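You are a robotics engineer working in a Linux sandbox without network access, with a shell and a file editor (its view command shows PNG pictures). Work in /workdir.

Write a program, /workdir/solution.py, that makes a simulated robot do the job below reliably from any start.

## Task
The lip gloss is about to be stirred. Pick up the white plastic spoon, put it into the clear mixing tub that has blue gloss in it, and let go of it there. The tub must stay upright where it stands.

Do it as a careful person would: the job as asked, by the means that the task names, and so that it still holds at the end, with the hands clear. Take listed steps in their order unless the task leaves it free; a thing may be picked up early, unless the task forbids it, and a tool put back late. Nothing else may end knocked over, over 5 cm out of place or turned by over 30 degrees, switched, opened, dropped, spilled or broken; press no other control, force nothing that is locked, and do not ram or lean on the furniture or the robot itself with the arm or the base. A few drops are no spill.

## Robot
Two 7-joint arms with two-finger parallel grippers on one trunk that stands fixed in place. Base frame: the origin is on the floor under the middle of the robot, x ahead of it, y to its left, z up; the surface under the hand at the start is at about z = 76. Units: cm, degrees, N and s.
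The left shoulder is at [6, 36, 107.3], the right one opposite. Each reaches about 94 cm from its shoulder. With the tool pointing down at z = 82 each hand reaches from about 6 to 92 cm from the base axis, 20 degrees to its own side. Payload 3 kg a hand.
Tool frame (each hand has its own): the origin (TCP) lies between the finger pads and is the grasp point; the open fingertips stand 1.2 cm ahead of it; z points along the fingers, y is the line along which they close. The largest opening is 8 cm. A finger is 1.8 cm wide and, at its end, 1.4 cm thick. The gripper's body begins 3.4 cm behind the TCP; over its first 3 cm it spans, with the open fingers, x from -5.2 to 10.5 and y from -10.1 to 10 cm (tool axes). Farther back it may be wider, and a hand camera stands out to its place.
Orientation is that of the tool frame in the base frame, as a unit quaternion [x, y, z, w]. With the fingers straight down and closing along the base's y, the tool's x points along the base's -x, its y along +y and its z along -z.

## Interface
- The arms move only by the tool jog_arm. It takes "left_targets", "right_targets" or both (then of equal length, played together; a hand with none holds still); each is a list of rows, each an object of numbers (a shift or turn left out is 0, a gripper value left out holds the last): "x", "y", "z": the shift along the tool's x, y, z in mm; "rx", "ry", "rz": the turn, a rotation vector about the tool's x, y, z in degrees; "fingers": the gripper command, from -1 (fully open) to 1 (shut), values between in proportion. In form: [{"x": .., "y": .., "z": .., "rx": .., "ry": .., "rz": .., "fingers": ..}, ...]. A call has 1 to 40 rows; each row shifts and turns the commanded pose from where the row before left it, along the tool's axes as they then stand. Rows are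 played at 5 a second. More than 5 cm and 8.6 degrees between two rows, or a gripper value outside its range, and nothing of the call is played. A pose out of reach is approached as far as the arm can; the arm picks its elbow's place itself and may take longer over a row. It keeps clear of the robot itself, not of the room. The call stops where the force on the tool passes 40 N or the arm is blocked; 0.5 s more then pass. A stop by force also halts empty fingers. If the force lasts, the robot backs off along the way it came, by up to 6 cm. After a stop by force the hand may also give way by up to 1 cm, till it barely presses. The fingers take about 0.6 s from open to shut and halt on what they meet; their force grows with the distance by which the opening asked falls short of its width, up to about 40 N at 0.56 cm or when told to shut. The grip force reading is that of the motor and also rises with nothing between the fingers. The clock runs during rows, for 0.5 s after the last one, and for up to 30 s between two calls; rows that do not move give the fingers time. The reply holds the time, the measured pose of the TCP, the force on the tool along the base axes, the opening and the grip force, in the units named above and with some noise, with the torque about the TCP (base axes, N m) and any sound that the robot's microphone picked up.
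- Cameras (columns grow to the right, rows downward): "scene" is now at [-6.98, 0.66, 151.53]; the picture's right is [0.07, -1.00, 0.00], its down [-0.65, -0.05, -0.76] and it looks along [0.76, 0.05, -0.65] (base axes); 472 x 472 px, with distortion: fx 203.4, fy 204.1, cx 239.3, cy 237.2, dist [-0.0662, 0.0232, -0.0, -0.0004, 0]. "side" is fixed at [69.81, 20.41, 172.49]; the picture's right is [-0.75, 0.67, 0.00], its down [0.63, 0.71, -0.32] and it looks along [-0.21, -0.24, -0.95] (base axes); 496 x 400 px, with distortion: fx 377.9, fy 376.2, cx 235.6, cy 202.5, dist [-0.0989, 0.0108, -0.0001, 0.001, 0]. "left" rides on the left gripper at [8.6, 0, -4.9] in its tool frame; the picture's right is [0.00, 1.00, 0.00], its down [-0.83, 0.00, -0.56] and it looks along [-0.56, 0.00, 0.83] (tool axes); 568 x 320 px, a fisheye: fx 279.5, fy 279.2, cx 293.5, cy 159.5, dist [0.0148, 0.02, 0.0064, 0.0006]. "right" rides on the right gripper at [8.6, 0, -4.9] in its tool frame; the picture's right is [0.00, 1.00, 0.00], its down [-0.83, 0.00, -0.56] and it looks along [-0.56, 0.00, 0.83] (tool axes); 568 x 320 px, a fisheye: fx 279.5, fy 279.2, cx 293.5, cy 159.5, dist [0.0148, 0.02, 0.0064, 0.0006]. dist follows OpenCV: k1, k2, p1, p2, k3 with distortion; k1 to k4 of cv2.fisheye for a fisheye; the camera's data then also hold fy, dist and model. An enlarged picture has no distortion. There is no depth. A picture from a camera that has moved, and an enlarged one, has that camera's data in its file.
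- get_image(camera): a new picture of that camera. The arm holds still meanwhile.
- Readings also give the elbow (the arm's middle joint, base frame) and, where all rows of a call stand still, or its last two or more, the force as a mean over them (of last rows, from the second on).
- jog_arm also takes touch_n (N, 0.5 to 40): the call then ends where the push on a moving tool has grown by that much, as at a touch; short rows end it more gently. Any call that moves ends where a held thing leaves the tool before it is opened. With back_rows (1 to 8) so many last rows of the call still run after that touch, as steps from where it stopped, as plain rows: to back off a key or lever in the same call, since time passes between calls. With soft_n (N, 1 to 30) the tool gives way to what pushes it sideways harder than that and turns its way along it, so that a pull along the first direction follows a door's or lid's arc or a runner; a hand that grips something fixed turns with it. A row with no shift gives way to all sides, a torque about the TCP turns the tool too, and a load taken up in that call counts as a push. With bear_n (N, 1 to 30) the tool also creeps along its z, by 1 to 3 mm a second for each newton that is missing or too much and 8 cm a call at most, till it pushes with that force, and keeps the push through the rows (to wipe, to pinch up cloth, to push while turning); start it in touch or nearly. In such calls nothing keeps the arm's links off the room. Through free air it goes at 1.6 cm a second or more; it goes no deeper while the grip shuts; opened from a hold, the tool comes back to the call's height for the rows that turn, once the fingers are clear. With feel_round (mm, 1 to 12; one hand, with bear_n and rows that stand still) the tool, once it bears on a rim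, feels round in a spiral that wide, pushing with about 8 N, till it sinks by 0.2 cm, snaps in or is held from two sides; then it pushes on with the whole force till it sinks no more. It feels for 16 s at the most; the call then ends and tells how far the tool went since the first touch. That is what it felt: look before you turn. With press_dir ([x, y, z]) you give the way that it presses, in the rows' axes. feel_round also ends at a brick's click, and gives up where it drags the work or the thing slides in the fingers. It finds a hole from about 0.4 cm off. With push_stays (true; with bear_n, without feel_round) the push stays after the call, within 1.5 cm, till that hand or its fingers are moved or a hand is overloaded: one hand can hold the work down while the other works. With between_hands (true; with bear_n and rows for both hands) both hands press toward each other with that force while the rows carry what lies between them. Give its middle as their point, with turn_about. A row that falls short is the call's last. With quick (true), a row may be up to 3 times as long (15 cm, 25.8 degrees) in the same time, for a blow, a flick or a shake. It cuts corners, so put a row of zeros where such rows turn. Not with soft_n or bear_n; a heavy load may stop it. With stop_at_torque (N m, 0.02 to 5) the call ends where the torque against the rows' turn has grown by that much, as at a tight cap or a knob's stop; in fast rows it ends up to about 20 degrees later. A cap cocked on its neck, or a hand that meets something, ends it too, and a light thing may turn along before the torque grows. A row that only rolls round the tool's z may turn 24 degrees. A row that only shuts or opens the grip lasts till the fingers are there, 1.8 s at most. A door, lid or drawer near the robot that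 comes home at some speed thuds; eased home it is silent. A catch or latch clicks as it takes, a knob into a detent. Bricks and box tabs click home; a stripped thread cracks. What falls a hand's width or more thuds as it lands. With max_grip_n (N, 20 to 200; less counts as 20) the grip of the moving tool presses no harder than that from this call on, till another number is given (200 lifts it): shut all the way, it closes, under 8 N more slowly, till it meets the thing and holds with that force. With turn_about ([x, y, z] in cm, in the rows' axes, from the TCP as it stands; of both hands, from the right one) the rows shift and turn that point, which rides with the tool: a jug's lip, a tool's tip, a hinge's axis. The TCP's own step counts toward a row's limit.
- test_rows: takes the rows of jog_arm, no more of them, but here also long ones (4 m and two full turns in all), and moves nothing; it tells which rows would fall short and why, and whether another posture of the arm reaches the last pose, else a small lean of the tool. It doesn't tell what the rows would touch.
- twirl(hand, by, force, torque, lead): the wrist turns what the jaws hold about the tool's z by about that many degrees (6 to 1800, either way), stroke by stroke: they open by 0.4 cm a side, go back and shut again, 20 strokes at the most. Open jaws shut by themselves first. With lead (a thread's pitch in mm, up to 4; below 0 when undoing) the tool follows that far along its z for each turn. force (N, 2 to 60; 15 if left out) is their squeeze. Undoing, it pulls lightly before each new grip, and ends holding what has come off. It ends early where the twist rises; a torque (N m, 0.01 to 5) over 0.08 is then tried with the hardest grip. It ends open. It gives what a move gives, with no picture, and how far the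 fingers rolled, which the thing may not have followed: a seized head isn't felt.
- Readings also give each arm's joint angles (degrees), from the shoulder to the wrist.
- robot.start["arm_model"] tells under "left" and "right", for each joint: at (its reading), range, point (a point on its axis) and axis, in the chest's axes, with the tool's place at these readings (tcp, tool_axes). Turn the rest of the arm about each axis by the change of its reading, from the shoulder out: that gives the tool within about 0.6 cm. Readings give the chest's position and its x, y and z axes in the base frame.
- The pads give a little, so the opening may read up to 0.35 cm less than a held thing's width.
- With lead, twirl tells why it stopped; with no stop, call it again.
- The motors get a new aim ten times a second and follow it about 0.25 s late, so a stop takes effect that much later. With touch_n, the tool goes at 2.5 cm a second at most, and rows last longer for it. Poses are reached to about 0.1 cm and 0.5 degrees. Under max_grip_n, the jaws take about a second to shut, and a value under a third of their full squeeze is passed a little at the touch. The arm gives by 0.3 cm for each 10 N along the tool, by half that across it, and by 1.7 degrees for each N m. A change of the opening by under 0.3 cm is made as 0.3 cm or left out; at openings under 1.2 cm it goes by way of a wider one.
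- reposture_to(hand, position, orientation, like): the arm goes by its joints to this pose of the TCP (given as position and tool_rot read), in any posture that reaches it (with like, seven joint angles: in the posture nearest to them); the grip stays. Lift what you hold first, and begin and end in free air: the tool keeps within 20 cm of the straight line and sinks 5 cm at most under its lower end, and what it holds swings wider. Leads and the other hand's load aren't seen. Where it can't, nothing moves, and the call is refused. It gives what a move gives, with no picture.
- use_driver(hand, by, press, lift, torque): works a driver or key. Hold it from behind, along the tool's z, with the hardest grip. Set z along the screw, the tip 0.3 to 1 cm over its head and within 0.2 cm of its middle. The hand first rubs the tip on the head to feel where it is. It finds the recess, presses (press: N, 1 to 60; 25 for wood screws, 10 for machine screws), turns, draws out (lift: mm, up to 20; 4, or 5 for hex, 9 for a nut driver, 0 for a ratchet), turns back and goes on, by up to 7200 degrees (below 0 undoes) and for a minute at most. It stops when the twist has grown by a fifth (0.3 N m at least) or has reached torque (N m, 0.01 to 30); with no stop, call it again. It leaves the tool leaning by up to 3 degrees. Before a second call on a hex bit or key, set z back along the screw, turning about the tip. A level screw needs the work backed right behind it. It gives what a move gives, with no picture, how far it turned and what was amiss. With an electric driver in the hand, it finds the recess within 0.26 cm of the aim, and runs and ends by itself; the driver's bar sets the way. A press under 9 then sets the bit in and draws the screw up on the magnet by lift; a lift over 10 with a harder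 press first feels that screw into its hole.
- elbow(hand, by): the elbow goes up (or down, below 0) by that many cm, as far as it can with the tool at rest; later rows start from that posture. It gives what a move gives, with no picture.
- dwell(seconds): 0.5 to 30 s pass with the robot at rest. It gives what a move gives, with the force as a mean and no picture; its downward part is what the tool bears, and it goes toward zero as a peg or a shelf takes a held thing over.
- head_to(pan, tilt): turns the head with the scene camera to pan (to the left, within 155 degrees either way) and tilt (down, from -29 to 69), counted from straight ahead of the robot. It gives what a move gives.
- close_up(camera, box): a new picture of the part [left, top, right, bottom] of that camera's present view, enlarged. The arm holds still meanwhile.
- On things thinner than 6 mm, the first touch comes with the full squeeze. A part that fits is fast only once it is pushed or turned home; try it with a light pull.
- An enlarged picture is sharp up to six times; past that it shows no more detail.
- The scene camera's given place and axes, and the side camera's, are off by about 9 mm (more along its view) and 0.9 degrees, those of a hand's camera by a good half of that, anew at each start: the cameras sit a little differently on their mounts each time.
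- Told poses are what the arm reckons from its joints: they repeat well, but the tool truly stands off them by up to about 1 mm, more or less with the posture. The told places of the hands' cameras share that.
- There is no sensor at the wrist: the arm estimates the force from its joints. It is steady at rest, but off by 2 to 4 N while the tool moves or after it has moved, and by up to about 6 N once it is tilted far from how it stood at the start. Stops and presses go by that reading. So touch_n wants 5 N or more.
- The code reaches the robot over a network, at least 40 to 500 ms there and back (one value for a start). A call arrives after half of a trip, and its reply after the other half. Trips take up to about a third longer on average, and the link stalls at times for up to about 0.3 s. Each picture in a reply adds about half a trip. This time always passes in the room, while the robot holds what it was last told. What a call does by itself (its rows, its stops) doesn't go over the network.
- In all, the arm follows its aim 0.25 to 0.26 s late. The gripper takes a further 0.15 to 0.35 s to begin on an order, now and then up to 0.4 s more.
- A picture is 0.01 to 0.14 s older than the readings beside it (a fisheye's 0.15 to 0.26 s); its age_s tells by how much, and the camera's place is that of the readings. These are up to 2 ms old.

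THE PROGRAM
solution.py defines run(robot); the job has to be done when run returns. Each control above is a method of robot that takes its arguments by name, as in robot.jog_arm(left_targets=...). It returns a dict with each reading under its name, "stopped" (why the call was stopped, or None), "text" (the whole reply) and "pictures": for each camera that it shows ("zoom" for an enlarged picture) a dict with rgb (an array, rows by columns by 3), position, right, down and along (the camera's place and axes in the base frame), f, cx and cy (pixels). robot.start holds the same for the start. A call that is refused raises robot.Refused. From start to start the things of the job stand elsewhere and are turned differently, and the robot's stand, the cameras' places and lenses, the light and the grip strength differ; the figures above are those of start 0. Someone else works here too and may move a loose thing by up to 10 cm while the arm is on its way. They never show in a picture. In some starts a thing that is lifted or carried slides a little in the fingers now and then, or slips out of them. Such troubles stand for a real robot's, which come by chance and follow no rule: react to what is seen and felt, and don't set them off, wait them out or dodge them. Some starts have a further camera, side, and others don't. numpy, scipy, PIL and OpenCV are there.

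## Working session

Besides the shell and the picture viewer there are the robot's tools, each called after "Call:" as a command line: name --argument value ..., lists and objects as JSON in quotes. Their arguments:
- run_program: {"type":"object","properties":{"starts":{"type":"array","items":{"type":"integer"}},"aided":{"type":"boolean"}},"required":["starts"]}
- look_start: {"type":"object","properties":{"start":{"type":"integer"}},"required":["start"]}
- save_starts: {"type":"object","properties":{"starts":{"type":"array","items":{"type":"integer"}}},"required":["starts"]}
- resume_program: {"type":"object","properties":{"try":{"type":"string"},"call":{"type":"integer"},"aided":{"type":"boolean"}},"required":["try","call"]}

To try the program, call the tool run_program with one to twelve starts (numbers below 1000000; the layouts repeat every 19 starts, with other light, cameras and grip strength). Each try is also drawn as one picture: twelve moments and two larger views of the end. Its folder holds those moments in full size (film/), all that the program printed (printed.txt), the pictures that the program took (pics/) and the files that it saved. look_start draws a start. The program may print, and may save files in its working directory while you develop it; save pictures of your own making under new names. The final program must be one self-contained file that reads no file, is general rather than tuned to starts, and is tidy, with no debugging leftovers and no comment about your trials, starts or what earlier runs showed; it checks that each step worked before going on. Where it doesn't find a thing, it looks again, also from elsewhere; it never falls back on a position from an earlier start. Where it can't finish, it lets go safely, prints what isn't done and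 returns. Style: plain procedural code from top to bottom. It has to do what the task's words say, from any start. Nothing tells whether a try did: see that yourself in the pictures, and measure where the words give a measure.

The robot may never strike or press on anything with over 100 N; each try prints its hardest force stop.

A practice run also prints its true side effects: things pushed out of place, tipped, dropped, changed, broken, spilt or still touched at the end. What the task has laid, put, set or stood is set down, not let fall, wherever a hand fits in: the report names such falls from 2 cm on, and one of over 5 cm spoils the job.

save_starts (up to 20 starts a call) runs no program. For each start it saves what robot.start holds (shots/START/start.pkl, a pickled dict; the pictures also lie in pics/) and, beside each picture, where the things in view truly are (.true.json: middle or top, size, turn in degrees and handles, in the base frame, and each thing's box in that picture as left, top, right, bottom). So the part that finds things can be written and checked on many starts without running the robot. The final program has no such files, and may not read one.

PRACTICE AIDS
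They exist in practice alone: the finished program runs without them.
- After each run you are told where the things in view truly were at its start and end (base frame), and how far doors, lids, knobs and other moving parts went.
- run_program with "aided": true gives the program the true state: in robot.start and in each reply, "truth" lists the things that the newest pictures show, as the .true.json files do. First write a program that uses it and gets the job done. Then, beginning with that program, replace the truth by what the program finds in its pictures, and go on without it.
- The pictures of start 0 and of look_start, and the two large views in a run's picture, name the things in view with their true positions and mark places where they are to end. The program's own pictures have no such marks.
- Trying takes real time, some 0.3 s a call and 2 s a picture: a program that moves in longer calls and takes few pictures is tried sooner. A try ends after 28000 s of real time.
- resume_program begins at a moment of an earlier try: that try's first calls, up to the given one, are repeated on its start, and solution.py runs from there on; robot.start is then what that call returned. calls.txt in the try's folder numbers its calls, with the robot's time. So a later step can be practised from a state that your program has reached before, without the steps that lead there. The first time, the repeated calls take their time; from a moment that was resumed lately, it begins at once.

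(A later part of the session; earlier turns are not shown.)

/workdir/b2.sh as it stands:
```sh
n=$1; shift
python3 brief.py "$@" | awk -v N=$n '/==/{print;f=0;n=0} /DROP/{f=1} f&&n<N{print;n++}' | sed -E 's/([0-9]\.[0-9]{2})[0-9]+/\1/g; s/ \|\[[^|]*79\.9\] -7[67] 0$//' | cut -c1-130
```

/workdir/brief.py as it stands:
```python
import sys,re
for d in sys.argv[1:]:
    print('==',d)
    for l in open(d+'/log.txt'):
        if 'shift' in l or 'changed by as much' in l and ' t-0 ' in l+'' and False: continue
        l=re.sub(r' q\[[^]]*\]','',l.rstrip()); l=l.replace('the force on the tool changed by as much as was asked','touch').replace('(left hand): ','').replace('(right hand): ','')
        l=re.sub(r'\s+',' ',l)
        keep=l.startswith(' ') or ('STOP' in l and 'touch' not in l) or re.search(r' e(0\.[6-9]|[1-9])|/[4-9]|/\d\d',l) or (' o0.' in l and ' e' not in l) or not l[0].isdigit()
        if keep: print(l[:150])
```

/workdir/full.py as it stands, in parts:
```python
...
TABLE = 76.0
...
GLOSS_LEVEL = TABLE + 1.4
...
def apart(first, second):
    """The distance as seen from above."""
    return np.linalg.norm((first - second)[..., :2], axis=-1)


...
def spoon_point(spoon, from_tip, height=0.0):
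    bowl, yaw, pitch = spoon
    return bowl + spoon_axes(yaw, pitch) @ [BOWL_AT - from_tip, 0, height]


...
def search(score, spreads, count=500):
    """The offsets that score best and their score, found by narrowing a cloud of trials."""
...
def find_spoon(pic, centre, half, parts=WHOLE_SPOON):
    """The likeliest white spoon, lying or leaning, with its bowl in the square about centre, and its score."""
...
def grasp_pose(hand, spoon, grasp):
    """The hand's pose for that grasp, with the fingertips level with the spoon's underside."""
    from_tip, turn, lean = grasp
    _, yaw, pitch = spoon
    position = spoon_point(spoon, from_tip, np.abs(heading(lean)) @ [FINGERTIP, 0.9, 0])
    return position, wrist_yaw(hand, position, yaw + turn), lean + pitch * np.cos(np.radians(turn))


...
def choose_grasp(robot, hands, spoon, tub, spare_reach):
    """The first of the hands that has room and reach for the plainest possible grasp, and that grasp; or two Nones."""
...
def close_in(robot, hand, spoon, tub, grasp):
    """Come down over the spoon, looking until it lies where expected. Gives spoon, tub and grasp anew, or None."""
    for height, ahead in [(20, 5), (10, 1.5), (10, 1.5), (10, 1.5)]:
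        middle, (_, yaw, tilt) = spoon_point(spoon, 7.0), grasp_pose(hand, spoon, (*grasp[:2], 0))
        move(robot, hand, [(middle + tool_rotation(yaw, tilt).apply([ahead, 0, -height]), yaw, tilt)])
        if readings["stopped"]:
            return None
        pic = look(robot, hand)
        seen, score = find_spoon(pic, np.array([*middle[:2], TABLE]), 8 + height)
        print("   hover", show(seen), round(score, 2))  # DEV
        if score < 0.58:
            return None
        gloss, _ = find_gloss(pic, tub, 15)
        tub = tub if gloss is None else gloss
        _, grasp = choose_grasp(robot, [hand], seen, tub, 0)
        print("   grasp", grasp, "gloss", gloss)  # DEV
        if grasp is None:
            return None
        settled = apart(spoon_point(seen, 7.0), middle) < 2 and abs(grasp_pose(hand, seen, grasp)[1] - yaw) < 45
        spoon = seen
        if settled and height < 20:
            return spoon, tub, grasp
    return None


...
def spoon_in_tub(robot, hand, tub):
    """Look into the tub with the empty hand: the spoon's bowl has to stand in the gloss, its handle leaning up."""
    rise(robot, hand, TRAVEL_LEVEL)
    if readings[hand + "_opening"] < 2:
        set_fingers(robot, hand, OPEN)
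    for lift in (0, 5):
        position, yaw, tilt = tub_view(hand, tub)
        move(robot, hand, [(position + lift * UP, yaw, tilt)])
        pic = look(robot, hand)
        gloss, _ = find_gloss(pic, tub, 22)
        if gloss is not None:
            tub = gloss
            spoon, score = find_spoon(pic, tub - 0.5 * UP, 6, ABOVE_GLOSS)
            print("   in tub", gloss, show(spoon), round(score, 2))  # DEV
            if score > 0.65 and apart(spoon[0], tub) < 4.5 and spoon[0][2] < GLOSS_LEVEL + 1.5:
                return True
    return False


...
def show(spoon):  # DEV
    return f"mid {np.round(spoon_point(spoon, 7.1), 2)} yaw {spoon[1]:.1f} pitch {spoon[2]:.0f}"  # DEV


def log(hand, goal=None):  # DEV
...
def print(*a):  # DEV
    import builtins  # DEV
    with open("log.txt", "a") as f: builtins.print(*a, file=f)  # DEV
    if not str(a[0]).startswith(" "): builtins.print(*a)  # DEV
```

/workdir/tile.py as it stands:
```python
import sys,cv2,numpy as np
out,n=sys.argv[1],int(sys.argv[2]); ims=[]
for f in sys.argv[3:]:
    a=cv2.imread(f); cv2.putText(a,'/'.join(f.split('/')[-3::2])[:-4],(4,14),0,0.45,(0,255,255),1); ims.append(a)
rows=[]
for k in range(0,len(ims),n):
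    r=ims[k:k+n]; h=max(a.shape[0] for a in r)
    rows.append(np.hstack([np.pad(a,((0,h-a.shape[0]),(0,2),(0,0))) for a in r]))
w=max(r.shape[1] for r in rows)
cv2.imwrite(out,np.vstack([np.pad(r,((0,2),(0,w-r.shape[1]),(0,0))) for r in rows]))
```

Call:
run_program --starts '[10,29,11,30,31,27]' --aided true

```text
start 10: the program ran to its end; ended at 53 s after 32 calls; force stops 0; side effects: spoon was dropped, not set down; plastic spoon was let fall 11 cm into its place; picture: runs/013_start10/film.png
truly, at the start (base frame, cm): plastic spoon middle [63.6, -9.1, 76.2], turned -118.0 degrees; mixing tub middle [81.0, 10.0, 79.9], turned -76.0 degrees; kitchen scale tare button middle [72.4, 45.5, 77.9], slid to -0.0 (shut 0.0, open 0.2)
truly, at the end (base frame, cm): plastic spoon middle [82.6, 9.8, 80.2], turned 161.0 degrees; mixing tub middle [81.0, 10.0, 79.9], turned -76.0 degrees
truly, parts that move: kitchen scale tare button slides from 0 (shut) to 2 (open) mm: -0 at the start, -0 to -0 on the way, -0 at the end; blue pouch zip turns from 0 (shut) to 70 (open) degrees: -0 at the start, -0 to -0 on the way, -0 at the end; red pouch zip turns from 0 (shut) to 70 (open) degrees: -0 at the start, -0 to -0 on the way, -0 at the end; purple pouch zip turns from 0 (shut) to 70 (open) degrees: -0 at the start, -0 to -0 on the way, -0 at the end
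Done: the spoon stands in the gloss.

start 29: the program ran to its end; ended at 173 s after 102 calls; force stops 0; side effects: spoon was dropped, not set down; plastic spoon was let fall 8 cm into its place; picture: runs/013_start29/film.png
truly, at the start (base frame, cm): plastic spoon middle [63.6, -9.1, 76.2], turned -118.0 degrees; mixing tub middle [81.0, 10.0, 79.9], turned -76.0 degrees; pigment pouch middle [76.1, -33.1, 76.3], turned -86.0 degrees; red pouch zip middle [80.2, -32.8, 76.3], turned to -0.0 degrees (shut 0.0, open 70.0); pigment pouch middle [75.8, -43.8, 76.3], turned -93.0 degrees
truly, at the end (base frame, cm): plastic spoon middle [70.3, 9.0, 76.9], turned 135.0 degrees; mixing tub middle [81.0, 9.9, 79.9], turned -75.0 degrees
truly, parts that move: red pouch zip turns from 0 (shut) to 70 (open) degrees: -0 at the start, -0 to -0 on the way, -0 at the end; blue pouch zip turns from 0 (shut) to 70 (open) degrees: -0 at the start, -0 to -0 on the way, -0 at the end; purple pouch zip turns from 0 (shut) to 70 (open) degrees: -0 at the start, -0 to -0 on the way, -0 at the end; kitchen scale tare button slides from 0 (shut) to 2 (open) mm: -0 at the start, -0 to -0 on the way, -0 at the end; filler lever turns from 0 (shut) to 50 (open) degrees: -0 at the start, -0 to -0 on the way, -0 at the end
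Not done: the spoon is not in the tub; the white spoon was not found.

start 11: the program ran to its end; ended at 291 s after 151 calls; force stops 0; side effects: none; picture: runs/013_start11/film.png
truly, at the start (base frame, cm): plastic spoon middle [38.4, -5.9, 76.2], turned -74.0 degrees; mixing tub middle [71.0, 10.0, 79.9], turned -76.0 degrees; pigment pouch middle [66.1, -33.1, 76.3], turned -86.0 degrees; red pouch zip middle [70.2, -32.8, 76.3], turned to -0.0 degrees (shut 0.0, open 70.0); pigment pouch middle [68.9, -4.0, 76.8], turned -42.0 degrees; pigment pouch middle [65.8, -43.8, 76.3], turned -93.0 degrees; blue pouch zip middle [71.7, -0.9, 76.8], turned to -0.0 degrees (shut 0.0, open 70.0); purple pouch zip middle [70.0, -44.0, 76.3], turned to -0.0 degrees (shut 0.0, open 70.0); filler lever middle [88.9, -45.1, 97.9], turned to -0.0 degrees (shut 0.0, open 50.0); kitchen scale tare button middle [62.4, 45.5, 77.9], slid to -0.0 (shut 0.0, open 0.2); foil pouch middle [84.5, -5.7, 77.6], turned -12.0 degrees
truly, at the end (base frame, cm): plastic spoon middle [73.5, 9.0, 80.5], turned 158.0 degrees; mixing tub middle [71.0, 10.0, 79.9], turned -76.0 degrees; kitchen scale tare button middle [62.4, 45.5, 77.9], slid to -0.0 (shut 0.0, open 0.2); pigment pouch middle [65.8, -43.8, 76.3], turned -93.0 degrees
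truly, parts that move: red pouch zip turns from 0 (shut) to 70 (open) degrees: -0 at the start, -0 to -0 on the way, -0 at the end; blue pouch zip turns from 0 (shut) to 70 (open) degrees: -0 at the start, -0 to -0 on the way, -0 at the end; purple pouch zip turns from 0 (shut) to 70 (open) degrees: -0 at the start, -0 to -0 on the way, -0 at the end; filler lever turns from 0 (shut) to 50 (open) degrees: -0 at the start, -0 to -0 on the way, -0 at the end; kitchen scale tare button slides from 0 (shut) to 2 (open) mm: -0 at the start, -0 to -0 on the way, -0 at the end
Done: the spoon stands in the gloss.

start 30: the program ran to its end; ended at 209 s after 115 calls; force stops 0; side effects: none; picture: runs/013_start30/film.png
truly, at the start (base frame, cm): plastic spoon middle [38.4, -5.9, 76.2], turned -74.0 degrees; mixing tub middle [71.0, 10.0, 79.9], turned -76.0 degrees; kitchen scale tare button middle [62.4, 45.5, 77.9], slid to -0.0 (shut 0.0, open 0.2); pigment pouch middle [66.1, -33.1, 76.3], turned -86.0 degrees; red pouch zip middle [70.2, -32.8, 76.3], turned to -0.0 degrees (shut 0.0, open 70.0); pigment pouch middle [68.9, -4.0, 76.8], turned -42.0 degrees; pigment pouch middle [65.8, -43.8, 76.3], turned -93.0 degrees; filler lever middle [88.9, -45.1, 97.9], turned to -0.0 degrees (shut 0.0, open 50.0); kitchen scale middle [71.0, 51.0, 76.9], turned -90.0 degrees; purple pouch zip middle [70.0, -44.0, 76.3], turned to -0.0 degrees (shut 0.0, open 70.0); work towel middle [77.8, 5.0, 76.3], its own corners [[58.8, 35.1, 76.3], [58.8, -24.9, 76.3], [96.9, -25.0, 76.3], [96.8, 35.0, 76.3]], 100% lying open; blue pouch zip middle [71.7, -0.9, 76.8], turned to -0.0 degrees (shut 0.0, open 70.0)
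truly, at the end (base frame, cm): plastic spoon middle [73.5, 9.3, 80.4], turned 158.0 degrees; mixing tub middle [71.2, 10.0, 79.9], turned -76.0 degrees; kitchen scale tare button middle [62.4, 45.5, 77.9], slid to -0.0 (shut 0.0, open 0.2); pigment pouch middle [65.8, -43.8, 76.3], turned -93.0 degrees
truly, parts that move: kitchen scale tare button slides from 0 (shut) to 2 (open) mm: -0 at the start, -0 to -0 on the way, -0 at the end; red pouch zip turns from 0 (shut) to 70 (open) degrees: -0 at the start, -0 to -0 on the way, -0 at the end; filler lever turns from 0 (shut) to 50 (open) degrees: -0 at the start, -0 to -0 on the way, -0 at the end; purple pouch zip turns from 0 (shut) to 70 (open) degrees: -0 at the start, -0 to -0 on the way, -0 at the end; blue pouch zip turns from 0 (shut) to 70 (open) degrees: -0 at the start, -0 to -0 on the way, -0 at the end
Done: the spoon stands in the gloss.

start 31: the program ran to its end; ended at 177 s after 94 calls; force stops 0; side effects: none; picture: runs/013_start31/film.png
truly, at the start (base frame, cm): plastic spoon middle [52.2, -6.6, 76.2], turned 11.0 degrees; mixing tub middle [81.0, 15.0, 79.9], turned -76.0 degrees; pigment pouch middle [76.1, -28.1, 76.3], turned -86.0 degrees; red pouch zip middle [80.2, -27.8, 76.3], turned to -0.0 degrees (shut 0.0, open 70.0); pigment pouch middle [75.8, -38.8, 76.3], turned -93.0 degrees; pigment pouch middle [78.9, 1.0, 76.8], turned -42.0 degrees; purple pouch zip middle [80.0, -39.0, 76.3], turned to -0.0 degrees (shut 0.0, open 70.0); blue pouch zip middle [81.7, 4.1, 76.8], turned to -0.0 degrees (shut 0.0, open 70.0); kitchen scale tare button middle [72.4, 50.5, 77.9], slid to -0.0 (shut 0.0, open 0.2)
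truly, at the end (base frame, cm): plastic spoon middle [83.8, 14.1, 80.5], turned 164.0 degrees; mixing tub middle [81.0, 14.9, 79.9], turned -76.0 degrees
truly, parts that move: red pouch zip turns from 0 (shut) to 70 (open) degrees: -0 at the start, -0 to -0 on the way, -0 at the end; purple pouch zip turns from 0 (shut) to 70 (open) degrees: -0 at the start, -0 to -0 on the way, -0 at the end; blue pouch zip turns from 0 (shut) to 70 (open) degrees: -0 at the start, -0 to -0 on the way, -0 at the end; kitchen scale tare button slides from 0 (shut) to 2 (open) mm: -0 at the start, -0 to -0 on the way, -0 at the end
Done: the spoon stands in the gloss.

start 27: the program ran to its end; ended at 75 s after 49 calls; force stops 0; side effects: spoon was dropped, not set down; plastic spoon was let fall 10 cm into its place; picture: runs/013_start27/film.png
truly, at the start (base frame, cm): plastic spoon middle [37.3, 12.2, 76.2], turned -85.0 degrees; mixing tub middle [71.0, 15.0, 79.9], turned -76.0 degrees; pigment pouch middle [68.9, 1.0, 76.8], turned -42.0 degrees; pigment pouch middle [66.1, -28.1, 76.3], turned -86.0 degrees; red pouch zip middle [70.2, -27.8, 76.3], turned to -0.0 degrees (shut 0.0, open 70.0); blue pouch zip middle [71.7, 4.1, 76.8], turned to -0.0 degrees (shut 0.0, open 70.0); pigment pouch middle [65.8, -38.8, 76.3], turned -93.0 degrees; kitchen scale tare button middle [62.4, 50.5, 77.9], slid to -0.0 (shut 0.0, open 0.2); purple pouch zip middle [70.0, -39.0, 76.3], turned to -0.0 degrees (shut 0.0, open 70.0); foil pouch middle [84.5, -0.7, 77.6], turned -12.0 degrees; work towel middle [77.8, 10.0, 76.3], its own corners [[58.8, 40.1, 76.3], [58.8, -19.9, 76.3], [96.9, -20.0, 76.3], [96.8, 40.0, 76.3]], 100% lying open; filler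 lever middle [88.9, -40.1, 97.9], turned to -0.0 degrees (shut 0.0, open 50.0)
truly, at the end (base frame, cm): plastic spoon middle [69.6, 15.1, 80.4], turned 164.0 degrees; mixing tub middle [71.0, 15.0, 79.9], turned -76.0 degrees; kitchen scale tare button middle [62.4, 50.5, 77.9], slid to -0.0 (shut 0.0, open 0.2); alcohol spray trigger middle [61.9, -73.5, 94.0], turned to -0.0 degrees (shut 0.0, open 20.0)
truly, parts that move: red pouch zip turns from 0 (shut) to 70 (open) degrees: -0 at the start, -0 to -0 on the way, -0 at the end; blue pouch zip turns from 0 (shut) to 70 (open) degrees: -0 at the start, -0 to -0 on the way, -0 at the end; kitchen scale tare button slides from 0 (shut) to 2 (open) mm: -0 at the start, -0 to -0 on the way, -0 at the end; purple pouch zip turns from 0 (shut) to 70 (open) degrees: -0 at the start, -0 to -0 on the way, -0 at the end; filler lever turns from 0 (shut) to 50 (open) degrees: -0 at the start, -0 to -0 on the way, -0 at the end; alcohol spray trigger turns from 0 (shut) to 20 (open) degrees: -0 at the start, -0 to -0 on the way, -0 at the end
Not done: the spoon is not in the tub; neither hand can get at the spoon.
```

```bash
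cd /workdir; sh b2.sh 14 runs/013_start{10,29,27} | cut -c1-120; sh b2.sh 60 runs/013_start{11,30,31} | grep -v -e "in tub" -e survey -e held -e stayed -e "^ gloss" | awk '/hover/{h=$0;next} /grasp/{g=h" "$0;next} {if(g)print g; g=""; print}' | cut -c1-125; grep -ho "F-\?[0-9]* STOP" runs/013*/log.txt | sort | uniq -c | tr '\n' ' '; python3 tile.py v/a7.png 2 $(ls runs/013_start29/pics/*left.png | sed -n '4,5p') $(ls runs/013_start27/pics/*left.png | sed -n '4,5p')
```

```text
== runs/013_start10
 DROP share 1.21
40.2 l [82.8 9.7 93.4] y-199 t36 o0.0 g29 |[82.6, 9.8, 80.2] 161 29
 in tub [80.71 9.73 77.4 ] mid [82.75 9.48 79.57] yaw 160.2 pitch 37 0.81
Done: the spoon stands in the gloss.
== runs/013_start29
 DROP share 0.89
42.7 l [71.8 11.8 92.7] y-200 t27 o0.0 g26 |[69.9, 8.9, 76.4] 121 14
 in tub [81.07 9.85 77.4 ] mid [83.23 4.15 81.94] yaw -2.4 pitch 46 0.33
 in tub [80.95 9.81 77.4 ] mid [78.87 2.86 81.17] yaw 159.9 pitch 35 0.32
 survey mid [66.22 8.74 76.2 ] yaw 122.8 pitch 0 0.83 tub [77.02 9.83 77.4 ]
 hover mid [69.7 8.89 75.89] yaw 119.2 pitch 0 0.88
 grasp (5.5, 35, 40) gloss [80.60 10.11 77.4 ]
 hover mid [69.56 9.05 75.7 ] yaw 118.7 pitch 0 0.89
 grasp (5.5, 35, 40) gloss [80.60 10.07 77.4 ]
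80.5 l [68.6 10.6 77.8] y-206 t40 o4.41 g0 e1.3/0 F4 STOP row 10 touch |[69.9, 8.9, 76.4] 121 8
83.7 l [68.6 10.6 78.5] y-207 t40 o0.09 g37 |[70.2, 9.0, 76.8] 139 84 |[81.0, 9.9, 79.9] -75 0
88.2 l [63.6 10.2 80.8] y-206 t40 o3.16 g0 e0.8/0 |[70.3, 8.9, 76.9] 136 68 |[81.0, 9.9, 79.9] -75 0
 survey mid [ 71.21 -27.37 79.19] yaw 342.0 pitch 39 0.59 tub [76.96 9.78 77.4 ]
 survey mid [70.93 -9.72 79.25] yaw 350.9 pitch 40 0.55 tub [76.96 9.78 77.4 ]
== runs/013_start27
 DROP share 1.14
43.2 l [69.8 14.7 93.1] y-198 t34 o0.0 g29 |[69.6, 15.1, 80.4] 164 33
 in tub [70.63 15.00 77.4 ] mid [68.96 15.29 81.05] yaw 162.4 pitch 45 0.98
 in tub [70.54 14.99 77.4 ] mid [69.08 15.27 80.12] yaw 164.2 pitch 44 0.99
 survey mid [65.48 5.11 79.52] yaw 5.2 pitch 45 0.59 tub [71.29 14.30 77.4 ]
 survey mid [65.71 5.28 79.49] yaw 2.4 pitch 44 0.57 tub [71.29 14.30 77.4 ]
 survey mid [64.85 4.58 79.29] yaw 13.7 pitch 41 0.49 tub [71.29 14.30 77.4 ]
 survey mid [68.48 16.06 79.22] yaw 152.0 pitch 40 0.64 tub [71.29 14.30 77.4 ]
Not done: the spoon is not in the tub; neither hand can get at the spoon.
== runs/013_start11
 DROP share 0.63
45.4 l [59.6 14.3 92.3] y-203 t19 o0.0 g22 |[57.1, 13.9, 76.4] 144 8
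 hover mid [57.34 13.74 76.11] yaw 142.3 pitch 0 0.84  grasp (9.0, 0, 20) gloss None
199.6 l [58.8 12.6 77.8] y-218 t20 o3.19 g0 e0.8/0 F2 STOP row 14 touch |[57.1, 13.9, 76.4] 144 8
202.7 l [58.8 12.6 77.8] y-217 t20 o0.76 g29 |[57.1, 13.9, 76.4] 143 9
 spot [45. 5. 76.]
220.0 l [45. 5. 77.5] y0 t20 o0.75 g29 e1.0/0 F2 STOP row 14 touch |[47.2, 4.9, 76.2] 0 9
 hover mid [47.09 4.87 75.97] yaw -0.6 pitch 0 0.92  grasp (9.0, 0, 0) gloss [69.51 9.02 77.4 ]
251.5 l [45.2 4.9 77.2] y-0 t-0 o3.15 g0 e0.7/0 F2 STOP row 15 touch |[47.2, 4.9, 76.2] 0 9
254.5 l [45.2 4.9 77.4] y-1 t0 o0.73 g29 |[47.2, 4.8, 76.3] 0 11
Done: the spoon stands in the gloss.
== runs/013_start30
 DROP share 0.71
44.0 l [60.8 13.5 92.3] y-202 t21 o0.0 g30 |[61.5, 12.7, 76.9] 102 6
 hover mid [61.49 12.74 76.49] yaw 101.6 pitch 0 0.69  grasp (5.5, 35, 20) gloss [70.72 10.19 77.4 ]
93.4 l [61.3 14.3 77.9] y-223 t20 o0.83 g13 |[62.1, 13.4, 76.7] 135 6
 spot [47. 21. 76.]
110.4 l [47. 21. 77.5] y0 t20 o0.79 g12 e1.0/0 F3 STOP row 14 touch |[46.0, 21.0, 76.4] 0 5
 hover mid [45.9 20.89 76.13] yaw 0.0 pitch 0 0.9  grasp (9.0, 0, 0) gloss None
141.0 l [44.1 20.9 77.3] y0 t-0 o0.74 g38 |[46.0, 20.9, 76.3] 1 5
151.8 l [ 38. 42. 111.9] y0 t-0 o0.0 g30 |[45.9, 21.5, 76.2] -86 4
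 hover mid [45.82 21.45 76.1 ] yaw 273.3 pitch 0 0.86  grasp (9.0, 0, 0) gloss [70.77 10.18 77.4 ]
177.2 l [45.8 23.3 77.3] y-87 t0 o0.74 g38 |[45.9, 21.5, 76.3] -87 4
Done: the spoon stands in the gloss.
== runs/013_start31
 DROP share 0.92
45.9 l [76.8 16.6 92.9] y-195 t28 o0.0 g17 |[68.5, 18.1, 79.6] 162 32
 hover mid [68.68 18. 79.46] yaw 161.3 pitch 32 0.9  grasp (9.0, 0, 0) gloss [80.55 15.05 77.4 ]
88.1 l [69.6 17.7 81.5] y-199 t32 o0.76 g21 |[68.5, 18.1, 79.6] 162 33
 spot [60. 38. 76.]
104.7 l [60. 38. 77.2] y-0 t0 o0.76 g21 e0.7/0 F1 STOP row 16 touch |[62.0, 37.8, 76.3] 0 15
 hover mid [61.69 37.73 76.27] yaw 359.8 pitch 0 0.94  grasp (9.0, 0, 0) gloss [81.07 15.23 77.4 ]
143.7 l [59.8 37.8 77.4] y-0 t-0 o0.72 g21 |[61.9, 37.7, 76.3] 0 7
Done: the spoon stands in the gloss.
      2 F-0 STOP       1 F-1 STOP       2 F0 STOP       6 F1 STOP       4 F2 STOP       1 F3 STOP       1 F4 STOP 
```

View /workdir/v/a7.png

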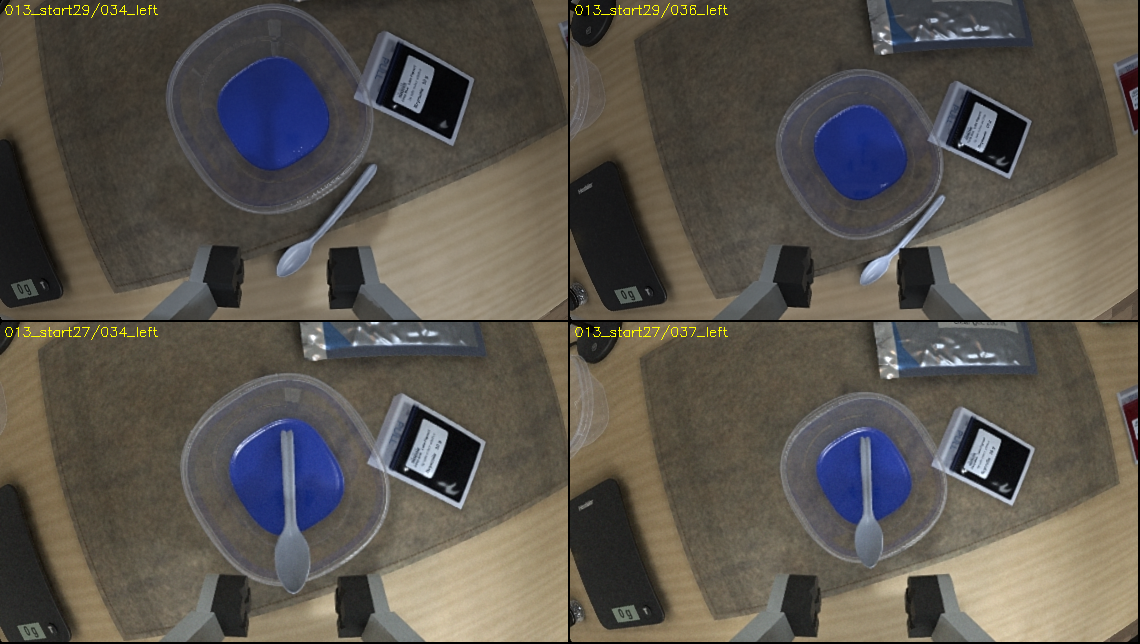

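```bash
cd /workdir; sh b2.sh 26 runs/013_start11 | cut -c1-120; python3 tile.py v/a8.png 2 $(ls runs/013_start11/pics/*left.png | sed -n '6,9p')
```

```text
== runs/013_start11
 DROP share 0.63
45.4 l [59.6 14.3 92.3] y-203 t19 o0.0 g22 |[57.1, 13.9, 76.4] 144 8
 in tub [71.18 9.83 77.4 ] mid [60.72 11.24 75.71] yaw 324.1 pitch 0 0.42
 in tub [71.26 9.88 77.4 ] mid [61.72 11.59 81.09] yaw 315.9 pitch 37 0.6
 survey mid [56.29 13.02 76.2 ] yaw 145.6 pitch 0 0.9 tub [69.90 9.20 77.4 ]
 hover mid [57.69 13.51 76.57] yaw 142.4 pitch 0 0.75
 grasp (9.0, 0, 20) gloss [70.95 10.12 77.4 ]
 hover mid [57.13 14.02 75.7 ] yaw 143.2 pitch 0 0.83
 grasp (9.0, 180, -20) gloss None
 hover mid [56.9 14.04 76.64] yaw 142.9 pitch 0 0.93
 grasp (9.0, 0, 20) gloss None
 hover mid [57.14 13.97 75.7 ] yaw 142.5 pitch 0 0.87
 grasp (9.0, 180, -20) gloss None
 survey mid [56.29 13.02 76.2 ] yaw 145.6 pitch 0 0.9 tub [69.90 9.20 77.4 ]
 hover mid [57.69 13.5 76.59] yaw 142.4 pitch 0 0.76
 grasp (9.0, 0, 20) gloss [70.95 10.04 77.4 ]
 hover mid [57.14 14. 75.7 ] yaw 143.2 pitch 0 0.84
 grasp (9.0, 180, -20) gloss None
 hover mid [56.92 14.07 76.63] yaw 142.9 pitch 0 0.93
 grasp (9.0, 0, 20) gloss None
 hover mid [57.1 13.99 75.7 ] yaw 142.5 pitch 0 0.87
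 grasp (9.0, 180, -20) gloss None
 survey mid [56.29 13.02 76.2 ] yaw 145.6 pitch 0 0.9 tub [69.90 9.19 77.4 ]
 hover mid [57.66 13.6 76.48] yaw 142.3 pitch 0 0.75
 grasp (9.0, 0, 20) gloss [70.86 10.22 77.4 ]
 hover mid [57.14 14.03 75.71] yaw 143.3 pitch 0 0.84
```

View /workdir/v/a8.png

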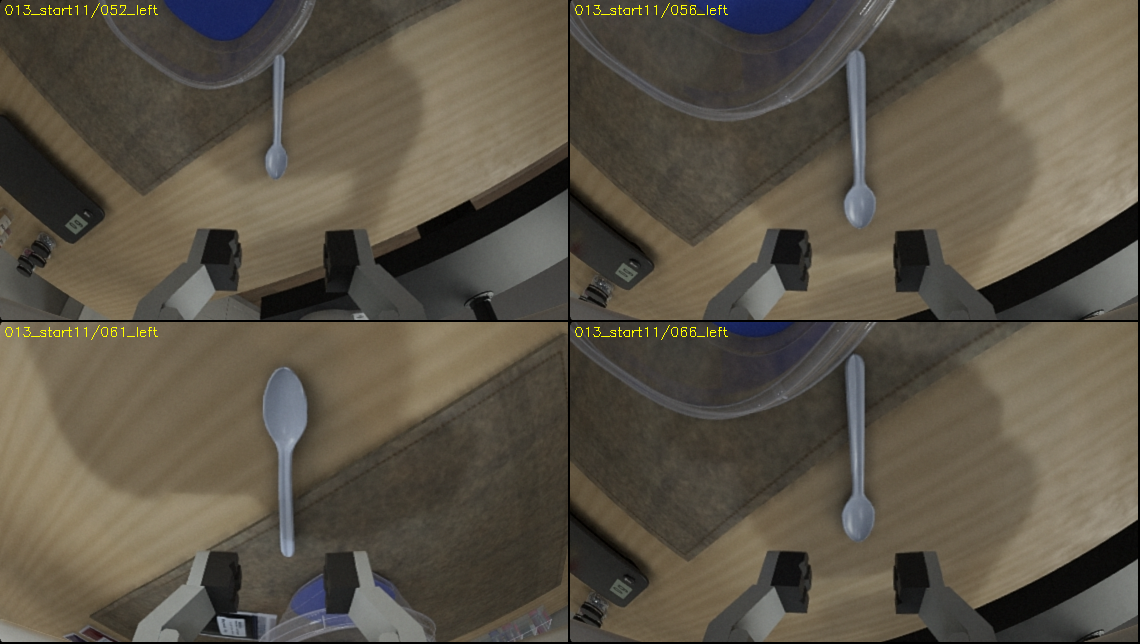

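```bash
cd /workdir; python3 - <<'E'
s=open('full.py').read()
def rep(a,b):
    global s
    assert s.count(a)==1,(a,s.count(a)); s=s.replace(a,b)
rep('''        settled = apart(spoon_point(seen, 7.0), middle) < 2 and abs(grasp_pose(hand, seen, grasp)[1] - yaw) < 45
        spoon = seen
        if settled and height < 20:
''','''        if height < 20 and apart(spoon_point(spoon, 7.0), middle) < 2:
''')
rep("        seen, score = find_spoon(pic, np.array([*middle[:2], TABLE]), 8 + height)","        spoon, score = find_spoon(pic, np.array([*middle[:2], TABLE]), 8 + height)")
rep('print("   hover", show(seen)','print("   hover", show(spoon)')
rep("choose_grasp(robot, [hand], seen, tub, 0)","choose_grasp(robot, [hand], spoon, tub, 0)")
rep("if score > 0.65 and apart(spoon[0], tub) < 4.5 and spoon[0][2] < GLOSS_LEVEL + 1.5:","if score > 0.68 and apart(spoon_point(spoon, 7.0), tub) < 4.5:")
rep('''"""Look into the tub with the empty hand: the spoon's bowl has to stand in the gloss, its handle leaning up."""''','''"""Look into the tub with the empty hand; tells whether the spoon shows inside it."""''')
rep("Done: the spoon stands in the gloss.","Done: the spoon is in the tub.")
open('full.py','w').write(s)
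E
cat > moved.py <<'E'
import sys,re,numpy as np
for d in sys.argv[1:]:
    prev=None
    try: L=open(d+'/log.txt').read().splitlines()
    except: continue
    for l in L:
        m=re.findall(r'\|\[([^]]*)\]',l)
        if len(m)<2: continue
        s,t=[np.array(eval(x)) for x in m]; o=float(re.search(r' o([0-9.]+)',l).group(1))
        if prev is not None:
            if np.linalg.norm((t-prev[1])[:2])>1.2: print(d,'TUB',l[:30],prev[1],t)
            if np.linalg.norm((s-prev[0])[:2])>1.5 and o>2.5 and prev[2]>2.5: print(d,'SPOON',l[:30],prev[0],s)
        prev=(s,t,o)
E
python3 moved.py runs/00[4-9]* runs/01*; cp full.py solution.py
```

```text
(no output)
```

Call:
run_program --starts '[1001,1002,1003,1004,1005,1006,1007,1008]' --aided true

```text
start 1001: the program ran to its end; ended at 61 s after 39 calls; force stops 0; side effects: none; picture: runs/014_start1001/film.png
truly, at the start (base frame, cm): plastic spoon middle [39.7, -11.8, 76.2], turned 121.0 degrees; mixing tub middle [71.0, 10.0, 79.9], turned -76.0 degrees; filler lever middle [88.9, -45.1, 97.9], turned to -0.0 degrees (shut 0.0, open 50.0); pigment pouch middle [66.1, -33.1, 76.3], turned -86.0 degrees; red pouch zip middle [70.2, -32.8, 76.3], turned to -0.0 degrees (shut 0.0, open 70.0); pigment pouch middle [68.9, -4.0, 76.8], turned -42.0 degrees; kitchen scale tare button middle [62.4, 45.5, 77.9], slid to -0.0 (shut 0.0, open 0.2); pigment pouch middle [65.8, -43.8, 76.3], turned -93.0 degrees; blue pouch zip middle [71.7, -0.9, 76.8], turned to -0.0 degrees (shut 0.0, open 70.0); vitamin e bottle middle [100.0, -10.0, 135.6], turned -90.0 degrees; purple pouch zip middle [70.0, -44.0, 76.3], turned to -0.0 degrees (shut 0.0, open 70.0)
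truly, at the end (base frame, cm): plastic spoon middle [74.0, 8.9, 80.6], turned 160.0 degrees; mixing tub middle [71.0, 10.0, 79.9], turned -76.0 degrees; kitchen scale tare button middle [62.4, 45.5, 77.9], slid to -0.0 (shut 0.0, open 0.2); pigment pouch middle [65.8, -43.8, 76.3], turned -93.0 degrees
truly, parts that move: filler lever turns from 0 (shut) to 50 (open) degrees: -0 at the start, -0 to -0 on the way, -0 at the end; red pouch zip turns from 0 (shut) to 70 (open) degrees: -0 at the start, -0 to -0 on the way, -0 at the end; kitchen scale tare button slides from 0 (shut) to 2 (open) mm: -0 at the start, -0 to -0 on the way, -0 at the end; blue pouch zip turns from 0 (shut) to 70 (open) degrees: -0 at the start, -0 to -0 on the way, -0 at the end; purple pouch zip turns from 0 (shut) to 70 (open) degrees: -0 at the start, -0 to -0 on the way, -0 at the end
Done: the spoon is in the tub.

start 1002: the program ran to its end; ended at 114 s after 63 calls; force stops 0; side effects: none; picture: runs/014_start1002/film.png
truly, at the start (base frame, cm): plastic spoon middle [63.3, -35.6, 76.2], turned 82.0 degrees; mixing tub middle [86.0, 10.0, 79.9], turned -76.0 degrees; pigment pouch middle [81.1, -33.1, 76.3], turned -86.0 degrees; pigment pouch middle [80.8, -43.8, 76.3], turned -93.0 degrees; red pouch zip middle [85.3, -32.8, 76.3], turned to -0.0 degrees (shut 0.0, open 70.0); purple pouch zip middle [85.0, -44.0, 76.3], turned to -0.0 degrees (shut 0.0, open 70.0)
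truly, at the end (base frame, cm): plastic spoon middle [88.8, 9.1, 80.5], turned 162.0 degrees; mixing tub middle [86.0, 10.0, 79.9], turned -76.0 degrees
truly, parts that move: red pouch zip turns from 0 (shut) to 70 (open) degrees: -0 at the start, -0 to -0 on the way, -0 at the end; purple pouch zip turns from 0 (shut) to 70 (open) degrees: -0 at the start, -0 to -0 on the way, -0 at the end; filler lever turns from 0 (shut) to 50 (open) degrees: -0 at the start, -0 to -0 on the way, -0 at the end; alcohol spray trigger turns from 0 (shut) to 20 (open) degrees: -0 at the start, -0 to -0 on the way, -0 at the end; blue pouch zip turns from 0 (shut) to 70 (open) degrees: -0 at the start, -0 to -0 on the way, -0 at the end; kitchen scale tare button slides from 0 (shut) to 2 (open) mm: -0 at the start, -0 to -0 on the way, -0 at the end
Done: the spoon is in the tub.

start 1003: the program ran to its end; ended at 106 s after 63 calls; force stops 0; side effects: none; picture: runs/014_start1003/film.png
truly, at the start (base frame, cm): plastic spoon middle [65.1, -28.7, 76.2], turned -90.0 degrees; mixing tub middle [81.0, 10.0, 79.9], turned -76.0 degrees; pigment pouch middle [76.1, -33.1, 76.3], turned -86.0 degrees; pigment pouch middle [75.8, -43.8, 76.3], turned -93.0 degrees; red pouch zip middle [80.3, -32.8, 76.3], turned to -0.0 degrees (shut 0.0, open 70.0); purple pouch zip middle [80.0, -44.0, 76.3], turned to -0.0 degrees (shut 0.0, open 70.0)
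truly, at the end (base frame, cm): plastic spoon middle [83.9, 9.3, 80.5], turned 161.0 degrees; mixing tub middle [81.0, 10.0, 79.9], turned -76.0 degrees
truly, parts that move: red pouch zip turns from 0 (shut) to 70 (open) degrees: -0 at the start, -0 to -0 on the way, -0 at the end; purple pouch zip turns from 0 (shut) to 70 (open) degrees: -0 at the start, -0 to -0 on the way, -0 at the end; blue pouch zip turns from 0 (shut) to 70 (open) degrees: -0 at the start, -0 to -0 on the way, -0 at the end; filler lever turns from 0 (shut) to 50 (open) degrees: -0 at the start, -0 to -0 on the way, -0 at the end; kitchen scale tare button slides from 0 (shut) to 2 (open) mm: -0 at the start, -0 to -0 on the way, -0 at the end
Done: the spoon is in the tub.

start 1004: the program ran to its end; ended at 68 s after 39 calls; force stops 0; side effects: none; picture: runs/014_start1004/film.png
truly, at the start (base frame, cm): plastic spoon middle [53.6, -15.8, 76.2], turned 120.0 degrees; mixing tub middle [76.0, 10.0, 79.9], turned -76.0 degrees; pigment pouch middle [71.1, -33.1, 76.3], turned -86.0 degrees; red pouch zip middle [75.3, -32.8, 76.3], turned to -0.0 degrees (shut 0.0, open 70.0); pigment pouch middle [70.8, -43.8, 76.3], turned -93.0 degrees; filler lever middle [93.9, -45.1, 97.9], turned to -0.0 degrees (shut 0.0, open 50.0); purple pouch zip middle [75.0, -44.0, 76.3], turned to -0.0 degrees (shut 0.0, open 70.0); kitchen scale tare button middle [67.4, 45.5, 77.9], slid to -0.0 (shut 0.0, open 0.2); pigment pouch middle [73.9, -3.9, 76.8], turned -42.0 degrees
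truly, at the end (base frame, cm): plastic spoon middle [78.7, 9.1, 80.5], turned 159.0 degrees; mixing tub middle [76.0, 10.0, 79.9], turned -76.0 degrees
truly, parts that move: red pouch zip turns from 0 (shut) to 70 (open) degrees: -0 at the start, -0 to -0 on the way, -0 at the end; filler lever turns from 0 (shut) to 50 (open) degrees: -0 at the start, -0 to -0 on the way, -0 at the end; purple pouch zip turns from 0 (shut) to 70 (open) degrees: -0 at the start, -0 to -0 on the way, -0 at the end; kitchen scale tare button slides from 0 (shut) to 2 (open) mm: -0 at the start, -0 to -0 on the way, -0 at the end; blue pouch zip turns from 0 (shut) to 70 (open) degrees: -0 at the start, -0 to -0 on the way, -0 at the end
Done: the spoon is in the tub.

start 1005: the program ran to its end; ended at 184 s after 105 calls; force stops 0; side effects: none; picture: runs/014_start1005/film.png
truly, at the start (base frame, cm): plastic spoon middle [53.6, 7.6, 76.2], turned -95.0 degrees; mixing tub middle [76.0, 25.0, 79.9], turned -76.0 degrees; pigment pouch middle [71.1, -18.1, 76.3], turned -86.0 degrees; red pouch zip middle [75.3, -17.8, 76.3], turned to -0.0 degrees (shut 0.0, open 70.0); kitchen scale tare button middle [67.4, 60.5, 77.9], slid to -0.0 (shut 0.0, open 0.2); pigment pouch middle [70.8, -28.8, 76.3], turned -93.0 degrees; pigment pouch middle [73.9, 11.1, 76.8], turned -42.0 degrees; purple pouch zip middle [75.0, -29.0, 76.3], turned to -0.0 degrees (shut 0.0, open 70.0)
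truly, at the end (base frame, cm): plastic spoon middle [78.1, 24.7, 80.3], turned 171.0 degrees; mixing tub middle [76.0, 25.0, 79.9], turned -76.0 degrees; alcohol spray trigger middle [66.9, -63.5, 94.0], turned to -0.0 degrees (shut 0.0, open 20.0)
truly, parts that move: red pouch zip turns from 0 (shut) to 70 (open) degrees: -0 at the start, -0 to -0 on the way, -0 at the end; kitchen scale tare button slides from 0 (shut) to 2 (open) mm: -0 at the start, -0 to -0 on the way, -0 at the end; purple pouch zip turns from 0 (shut) to 70 (open) degrees: -0 at the start, -0 to -0 on the way, -0 at the end; alcohol spray trigger turns from 0 (shut) to 20 (open) degrees: -0 at the start, -0 to -0 on the way, -0 at the end; blue pouch zip turns from 0 (shut) to 70 (open) degrees: -0 at the start, -0 to -0 on the way, -0 at the end
Done: the spoon is in the tub.

start 1006: the program ran to its end; ended at 156 s after 87 calls; force stops 0; side effects: none; picture: runs/014_start1006/film.png
truly, at the start (base frame, cm): plastic spoon middle [51.5, -39.6, 76.2], turned -154.0 degrees; mixing tub middle [81.0, 5.0, 79.9], turned -76.0 degrees; pigment pouch middle [76.1, -38.1, 76.3], turned -86.0 degrees; pigment pouch middle [75.8, -48.8, 76.3], turned -93.0 degrees; blue pouch zip middle [81.7, -5.9, 76.8], turned to -0.0 degrees (shut 0.0, open 70.0); pigment pouch middle [78.9, -9.0, 76.8], turned -42.0 degrees; work towel middle [87.8, 0.0, 76.3], its own corners [[68.8, 30.1, 76.3], [68.8, -29.9, 76.3], [106.9, -30.0, 76.3], [106.8, 30.0, 76.3]], 100% lying open
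truly, at the end (base frame, cm): plastic spoon middle [83.4, 4.2, 80.4], turned 157.0 degrees; mixing tub middle [81.0, 5.0, 79.9], turned -76.0 degrees
truly, parts that move: blue pouch zip turns from 0 (shut) to 70 (open) degrees: -0 at the start, -0 to -0 on the way, -0 at the end; red pouch zip turns from 0 (shut) to 70 (open) degrees: -0 at the start, -0 to -0 on the way, -0 at the end; purple pouch zip turns from 0 (shut) to 70 (open) degrees: -0 at the start, -0 to -0 on the way, -0 at the end; filler lever turns from 0 (shut) to 50 (open) degrees: -0 at the start, -0 to -0 on the way, -0 at the end; kitchen scale tare button slides from 0 (shut) to 2 (open) mm: -0 at the start, -0 to -0 on the way, -0 at the end
Done: the spoon is in the tub.

start 1007: the program ran to its end; ended at 107 s after 60 calls; force stops 0; side effects: none; picture: runs/014_start1007/film.png
truly, at the start (base frame, cm): plastic spoon middle [50.7, -24.6, 76.2], turned 46.0 degrees; mixing tub middle [76.0, 20.0, 79.9], turned -76.0 degrees; pigment pouch middle [71.1, -23.1, 76.3], turned -86.0 degrees; pigment pouch middle [70.8, -33.8, 76.3], turned -93.0 degrees; red pouch zip middle [75.2, -22.8, 76.3], turned to -0.0 degrees (shut 0.0, open 70.0); purple pouch zip middle [75.0, -34.0, 76.3], turned to -0.0 degrees (shut 0.0, open 70.0); pigment pouch middle [73.9, 6.0, 76.8], turned -42.0 degrees; blue pouch zip middle [76.7, 9.1, 76.8], turned to -0.0 degrees (shut 0.0, open 70.0)
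truly, at the end (base frame, cm): plastic spoon middle [78.6, 19.5, 80.5], turned 169.0 degrees; mixing tub middle [76.0, 20.0, 79.9], turned -76.0 degrees; alcohol spray trigger middle [66.9, -68.5, 94.0], turned to -0.0 degrees (shut 0.0, open 20.0)
truly, parts that move: red pouch zip turns from 0 (shut) to 70 (open) degrees: -0 at the start, -0 to -0 on the way, -0 at the end; purple pouch zip turns from 0 (shut) to 70 (open) degrees: -0 at the start, -0 to -0 on the way, -0 at the end; blue pouch zip turns from 0 (shut) to 70 (open) degrees: -0 at the start, -0 to -0 on the way, -0 at the end; alcohol spray trigger turns from 0 (shut) to 20 (open) degrees: -0 at the start, -0 to -0 on the way, -0 at the end; kitchen scale tare button slides from 0 (shut) to 2 (open) mm: -0 at the start, -0 to -0 on the way, -0 at the end
Done: the spoon is in the tub.

start 1008: the program ran to its end; ended at 61 s after 38 calls; force stops 0; side effects: none; picture: runs/014_start1008/film.png
truly, at the start (base frame, cm): plastic spoon middle [50.1, -20.1, 76.2], turned -41.0 degrees; mixing tub middle [71.0, 25.0, 79.9], turned -76.0 degrees; pigment pouch middle [65.8, -28.8, 76.3], turned -93.0 degrees; pigment pouch middle [66.1, -18.1, 76.3], turned -86.0 degrees; purple pouch zip middle [70.0, -29.0, 76.3], turned to -0.0 degrees (shut 0.0, open 70.0); red pouch zip middle [70.3, -17.8, 76.3], turned to -0.0 degrees (shut 0.0, open 70.0); filler lever middle [88.9, -30.1, 97.9], turned to -0.0 degrees (shut 0.0, open 50.0); pigment pouch middle [68.9, 11.1, 76.8], turned -42.0 degrees; blue pouch zip middle [71.7, 14.2, 76.8], turned to -0.0 degrees (shut 0.0, open 70.0); mini spatula middle [63.0, -45.7, 76.3], turned -95.0 degrees; work towel middle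 [77.8, 20.0, 76.3], its own corners [[58.8, 50.1, 76.3], [58.8, -9.9, 76.3], [96.9, -10.0, 76.3], [96.8, 50.0, 76.3]], 100% lying open; mini spatula middle [68.0, -45.7, 76.3], turned -86.0 degrees; alcohol spray trigger middle [61.9, -63.5, 94.0], turned to -0.0 degrees (shut 0.0, open 20.0)
truly, at the end (base frame, cm): plastic spoon middle [73.4, 24.5, 80.4], turned 171.0 degrees; mixing tub middle [71.0, 25.0, 79.9], turned -76.0 degrees; alcohol spray trigger middle [61.9, -63.5, 94.0], turned to -0.0 degrees (shut 0.0, open 20.0); mini spatula middle [63.0, -45.7, 76.3], turned -95.0 degrees; alcohol spray middle [65.0, -63.5, 87.2], turned 0.0 degrees
truly, parts that move: purple pouch zip turns from 0 (shut) to 70 (open) degrees: -0 at the start, -0 to -0 on the way, -0 at the end; red pouch zip turns from 0 (shut) to 70 (open) degrees: -0 at the start, -0 to -0 on the way, -0 at the end; filler lever turns from 0 (shut) to 50 (open) degrees: -0 at the start, -0 to -0 on the way, -0 at the end; blue pouch zip turns from 0 (shut) to 70 (open) degrees: -0 at the start, -0 to -0 on the way, -0 at the end; alcohol spray trigger turns from 0 (shut) to 20 (open) degrees: -0 at the start, -0 to -0 on the way, -0 at the end; mixer switch slides from 0 (shut) to 7 (open) mm: 0 at the start, 0 to 0 on the way, 0 at the end; kitchen scale tare button slides from 0 (shut) to 2 (open) mm: -0 at the start, -0 to -0 on the way, -0 at the end
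Done: the spoon is in the tub.
```

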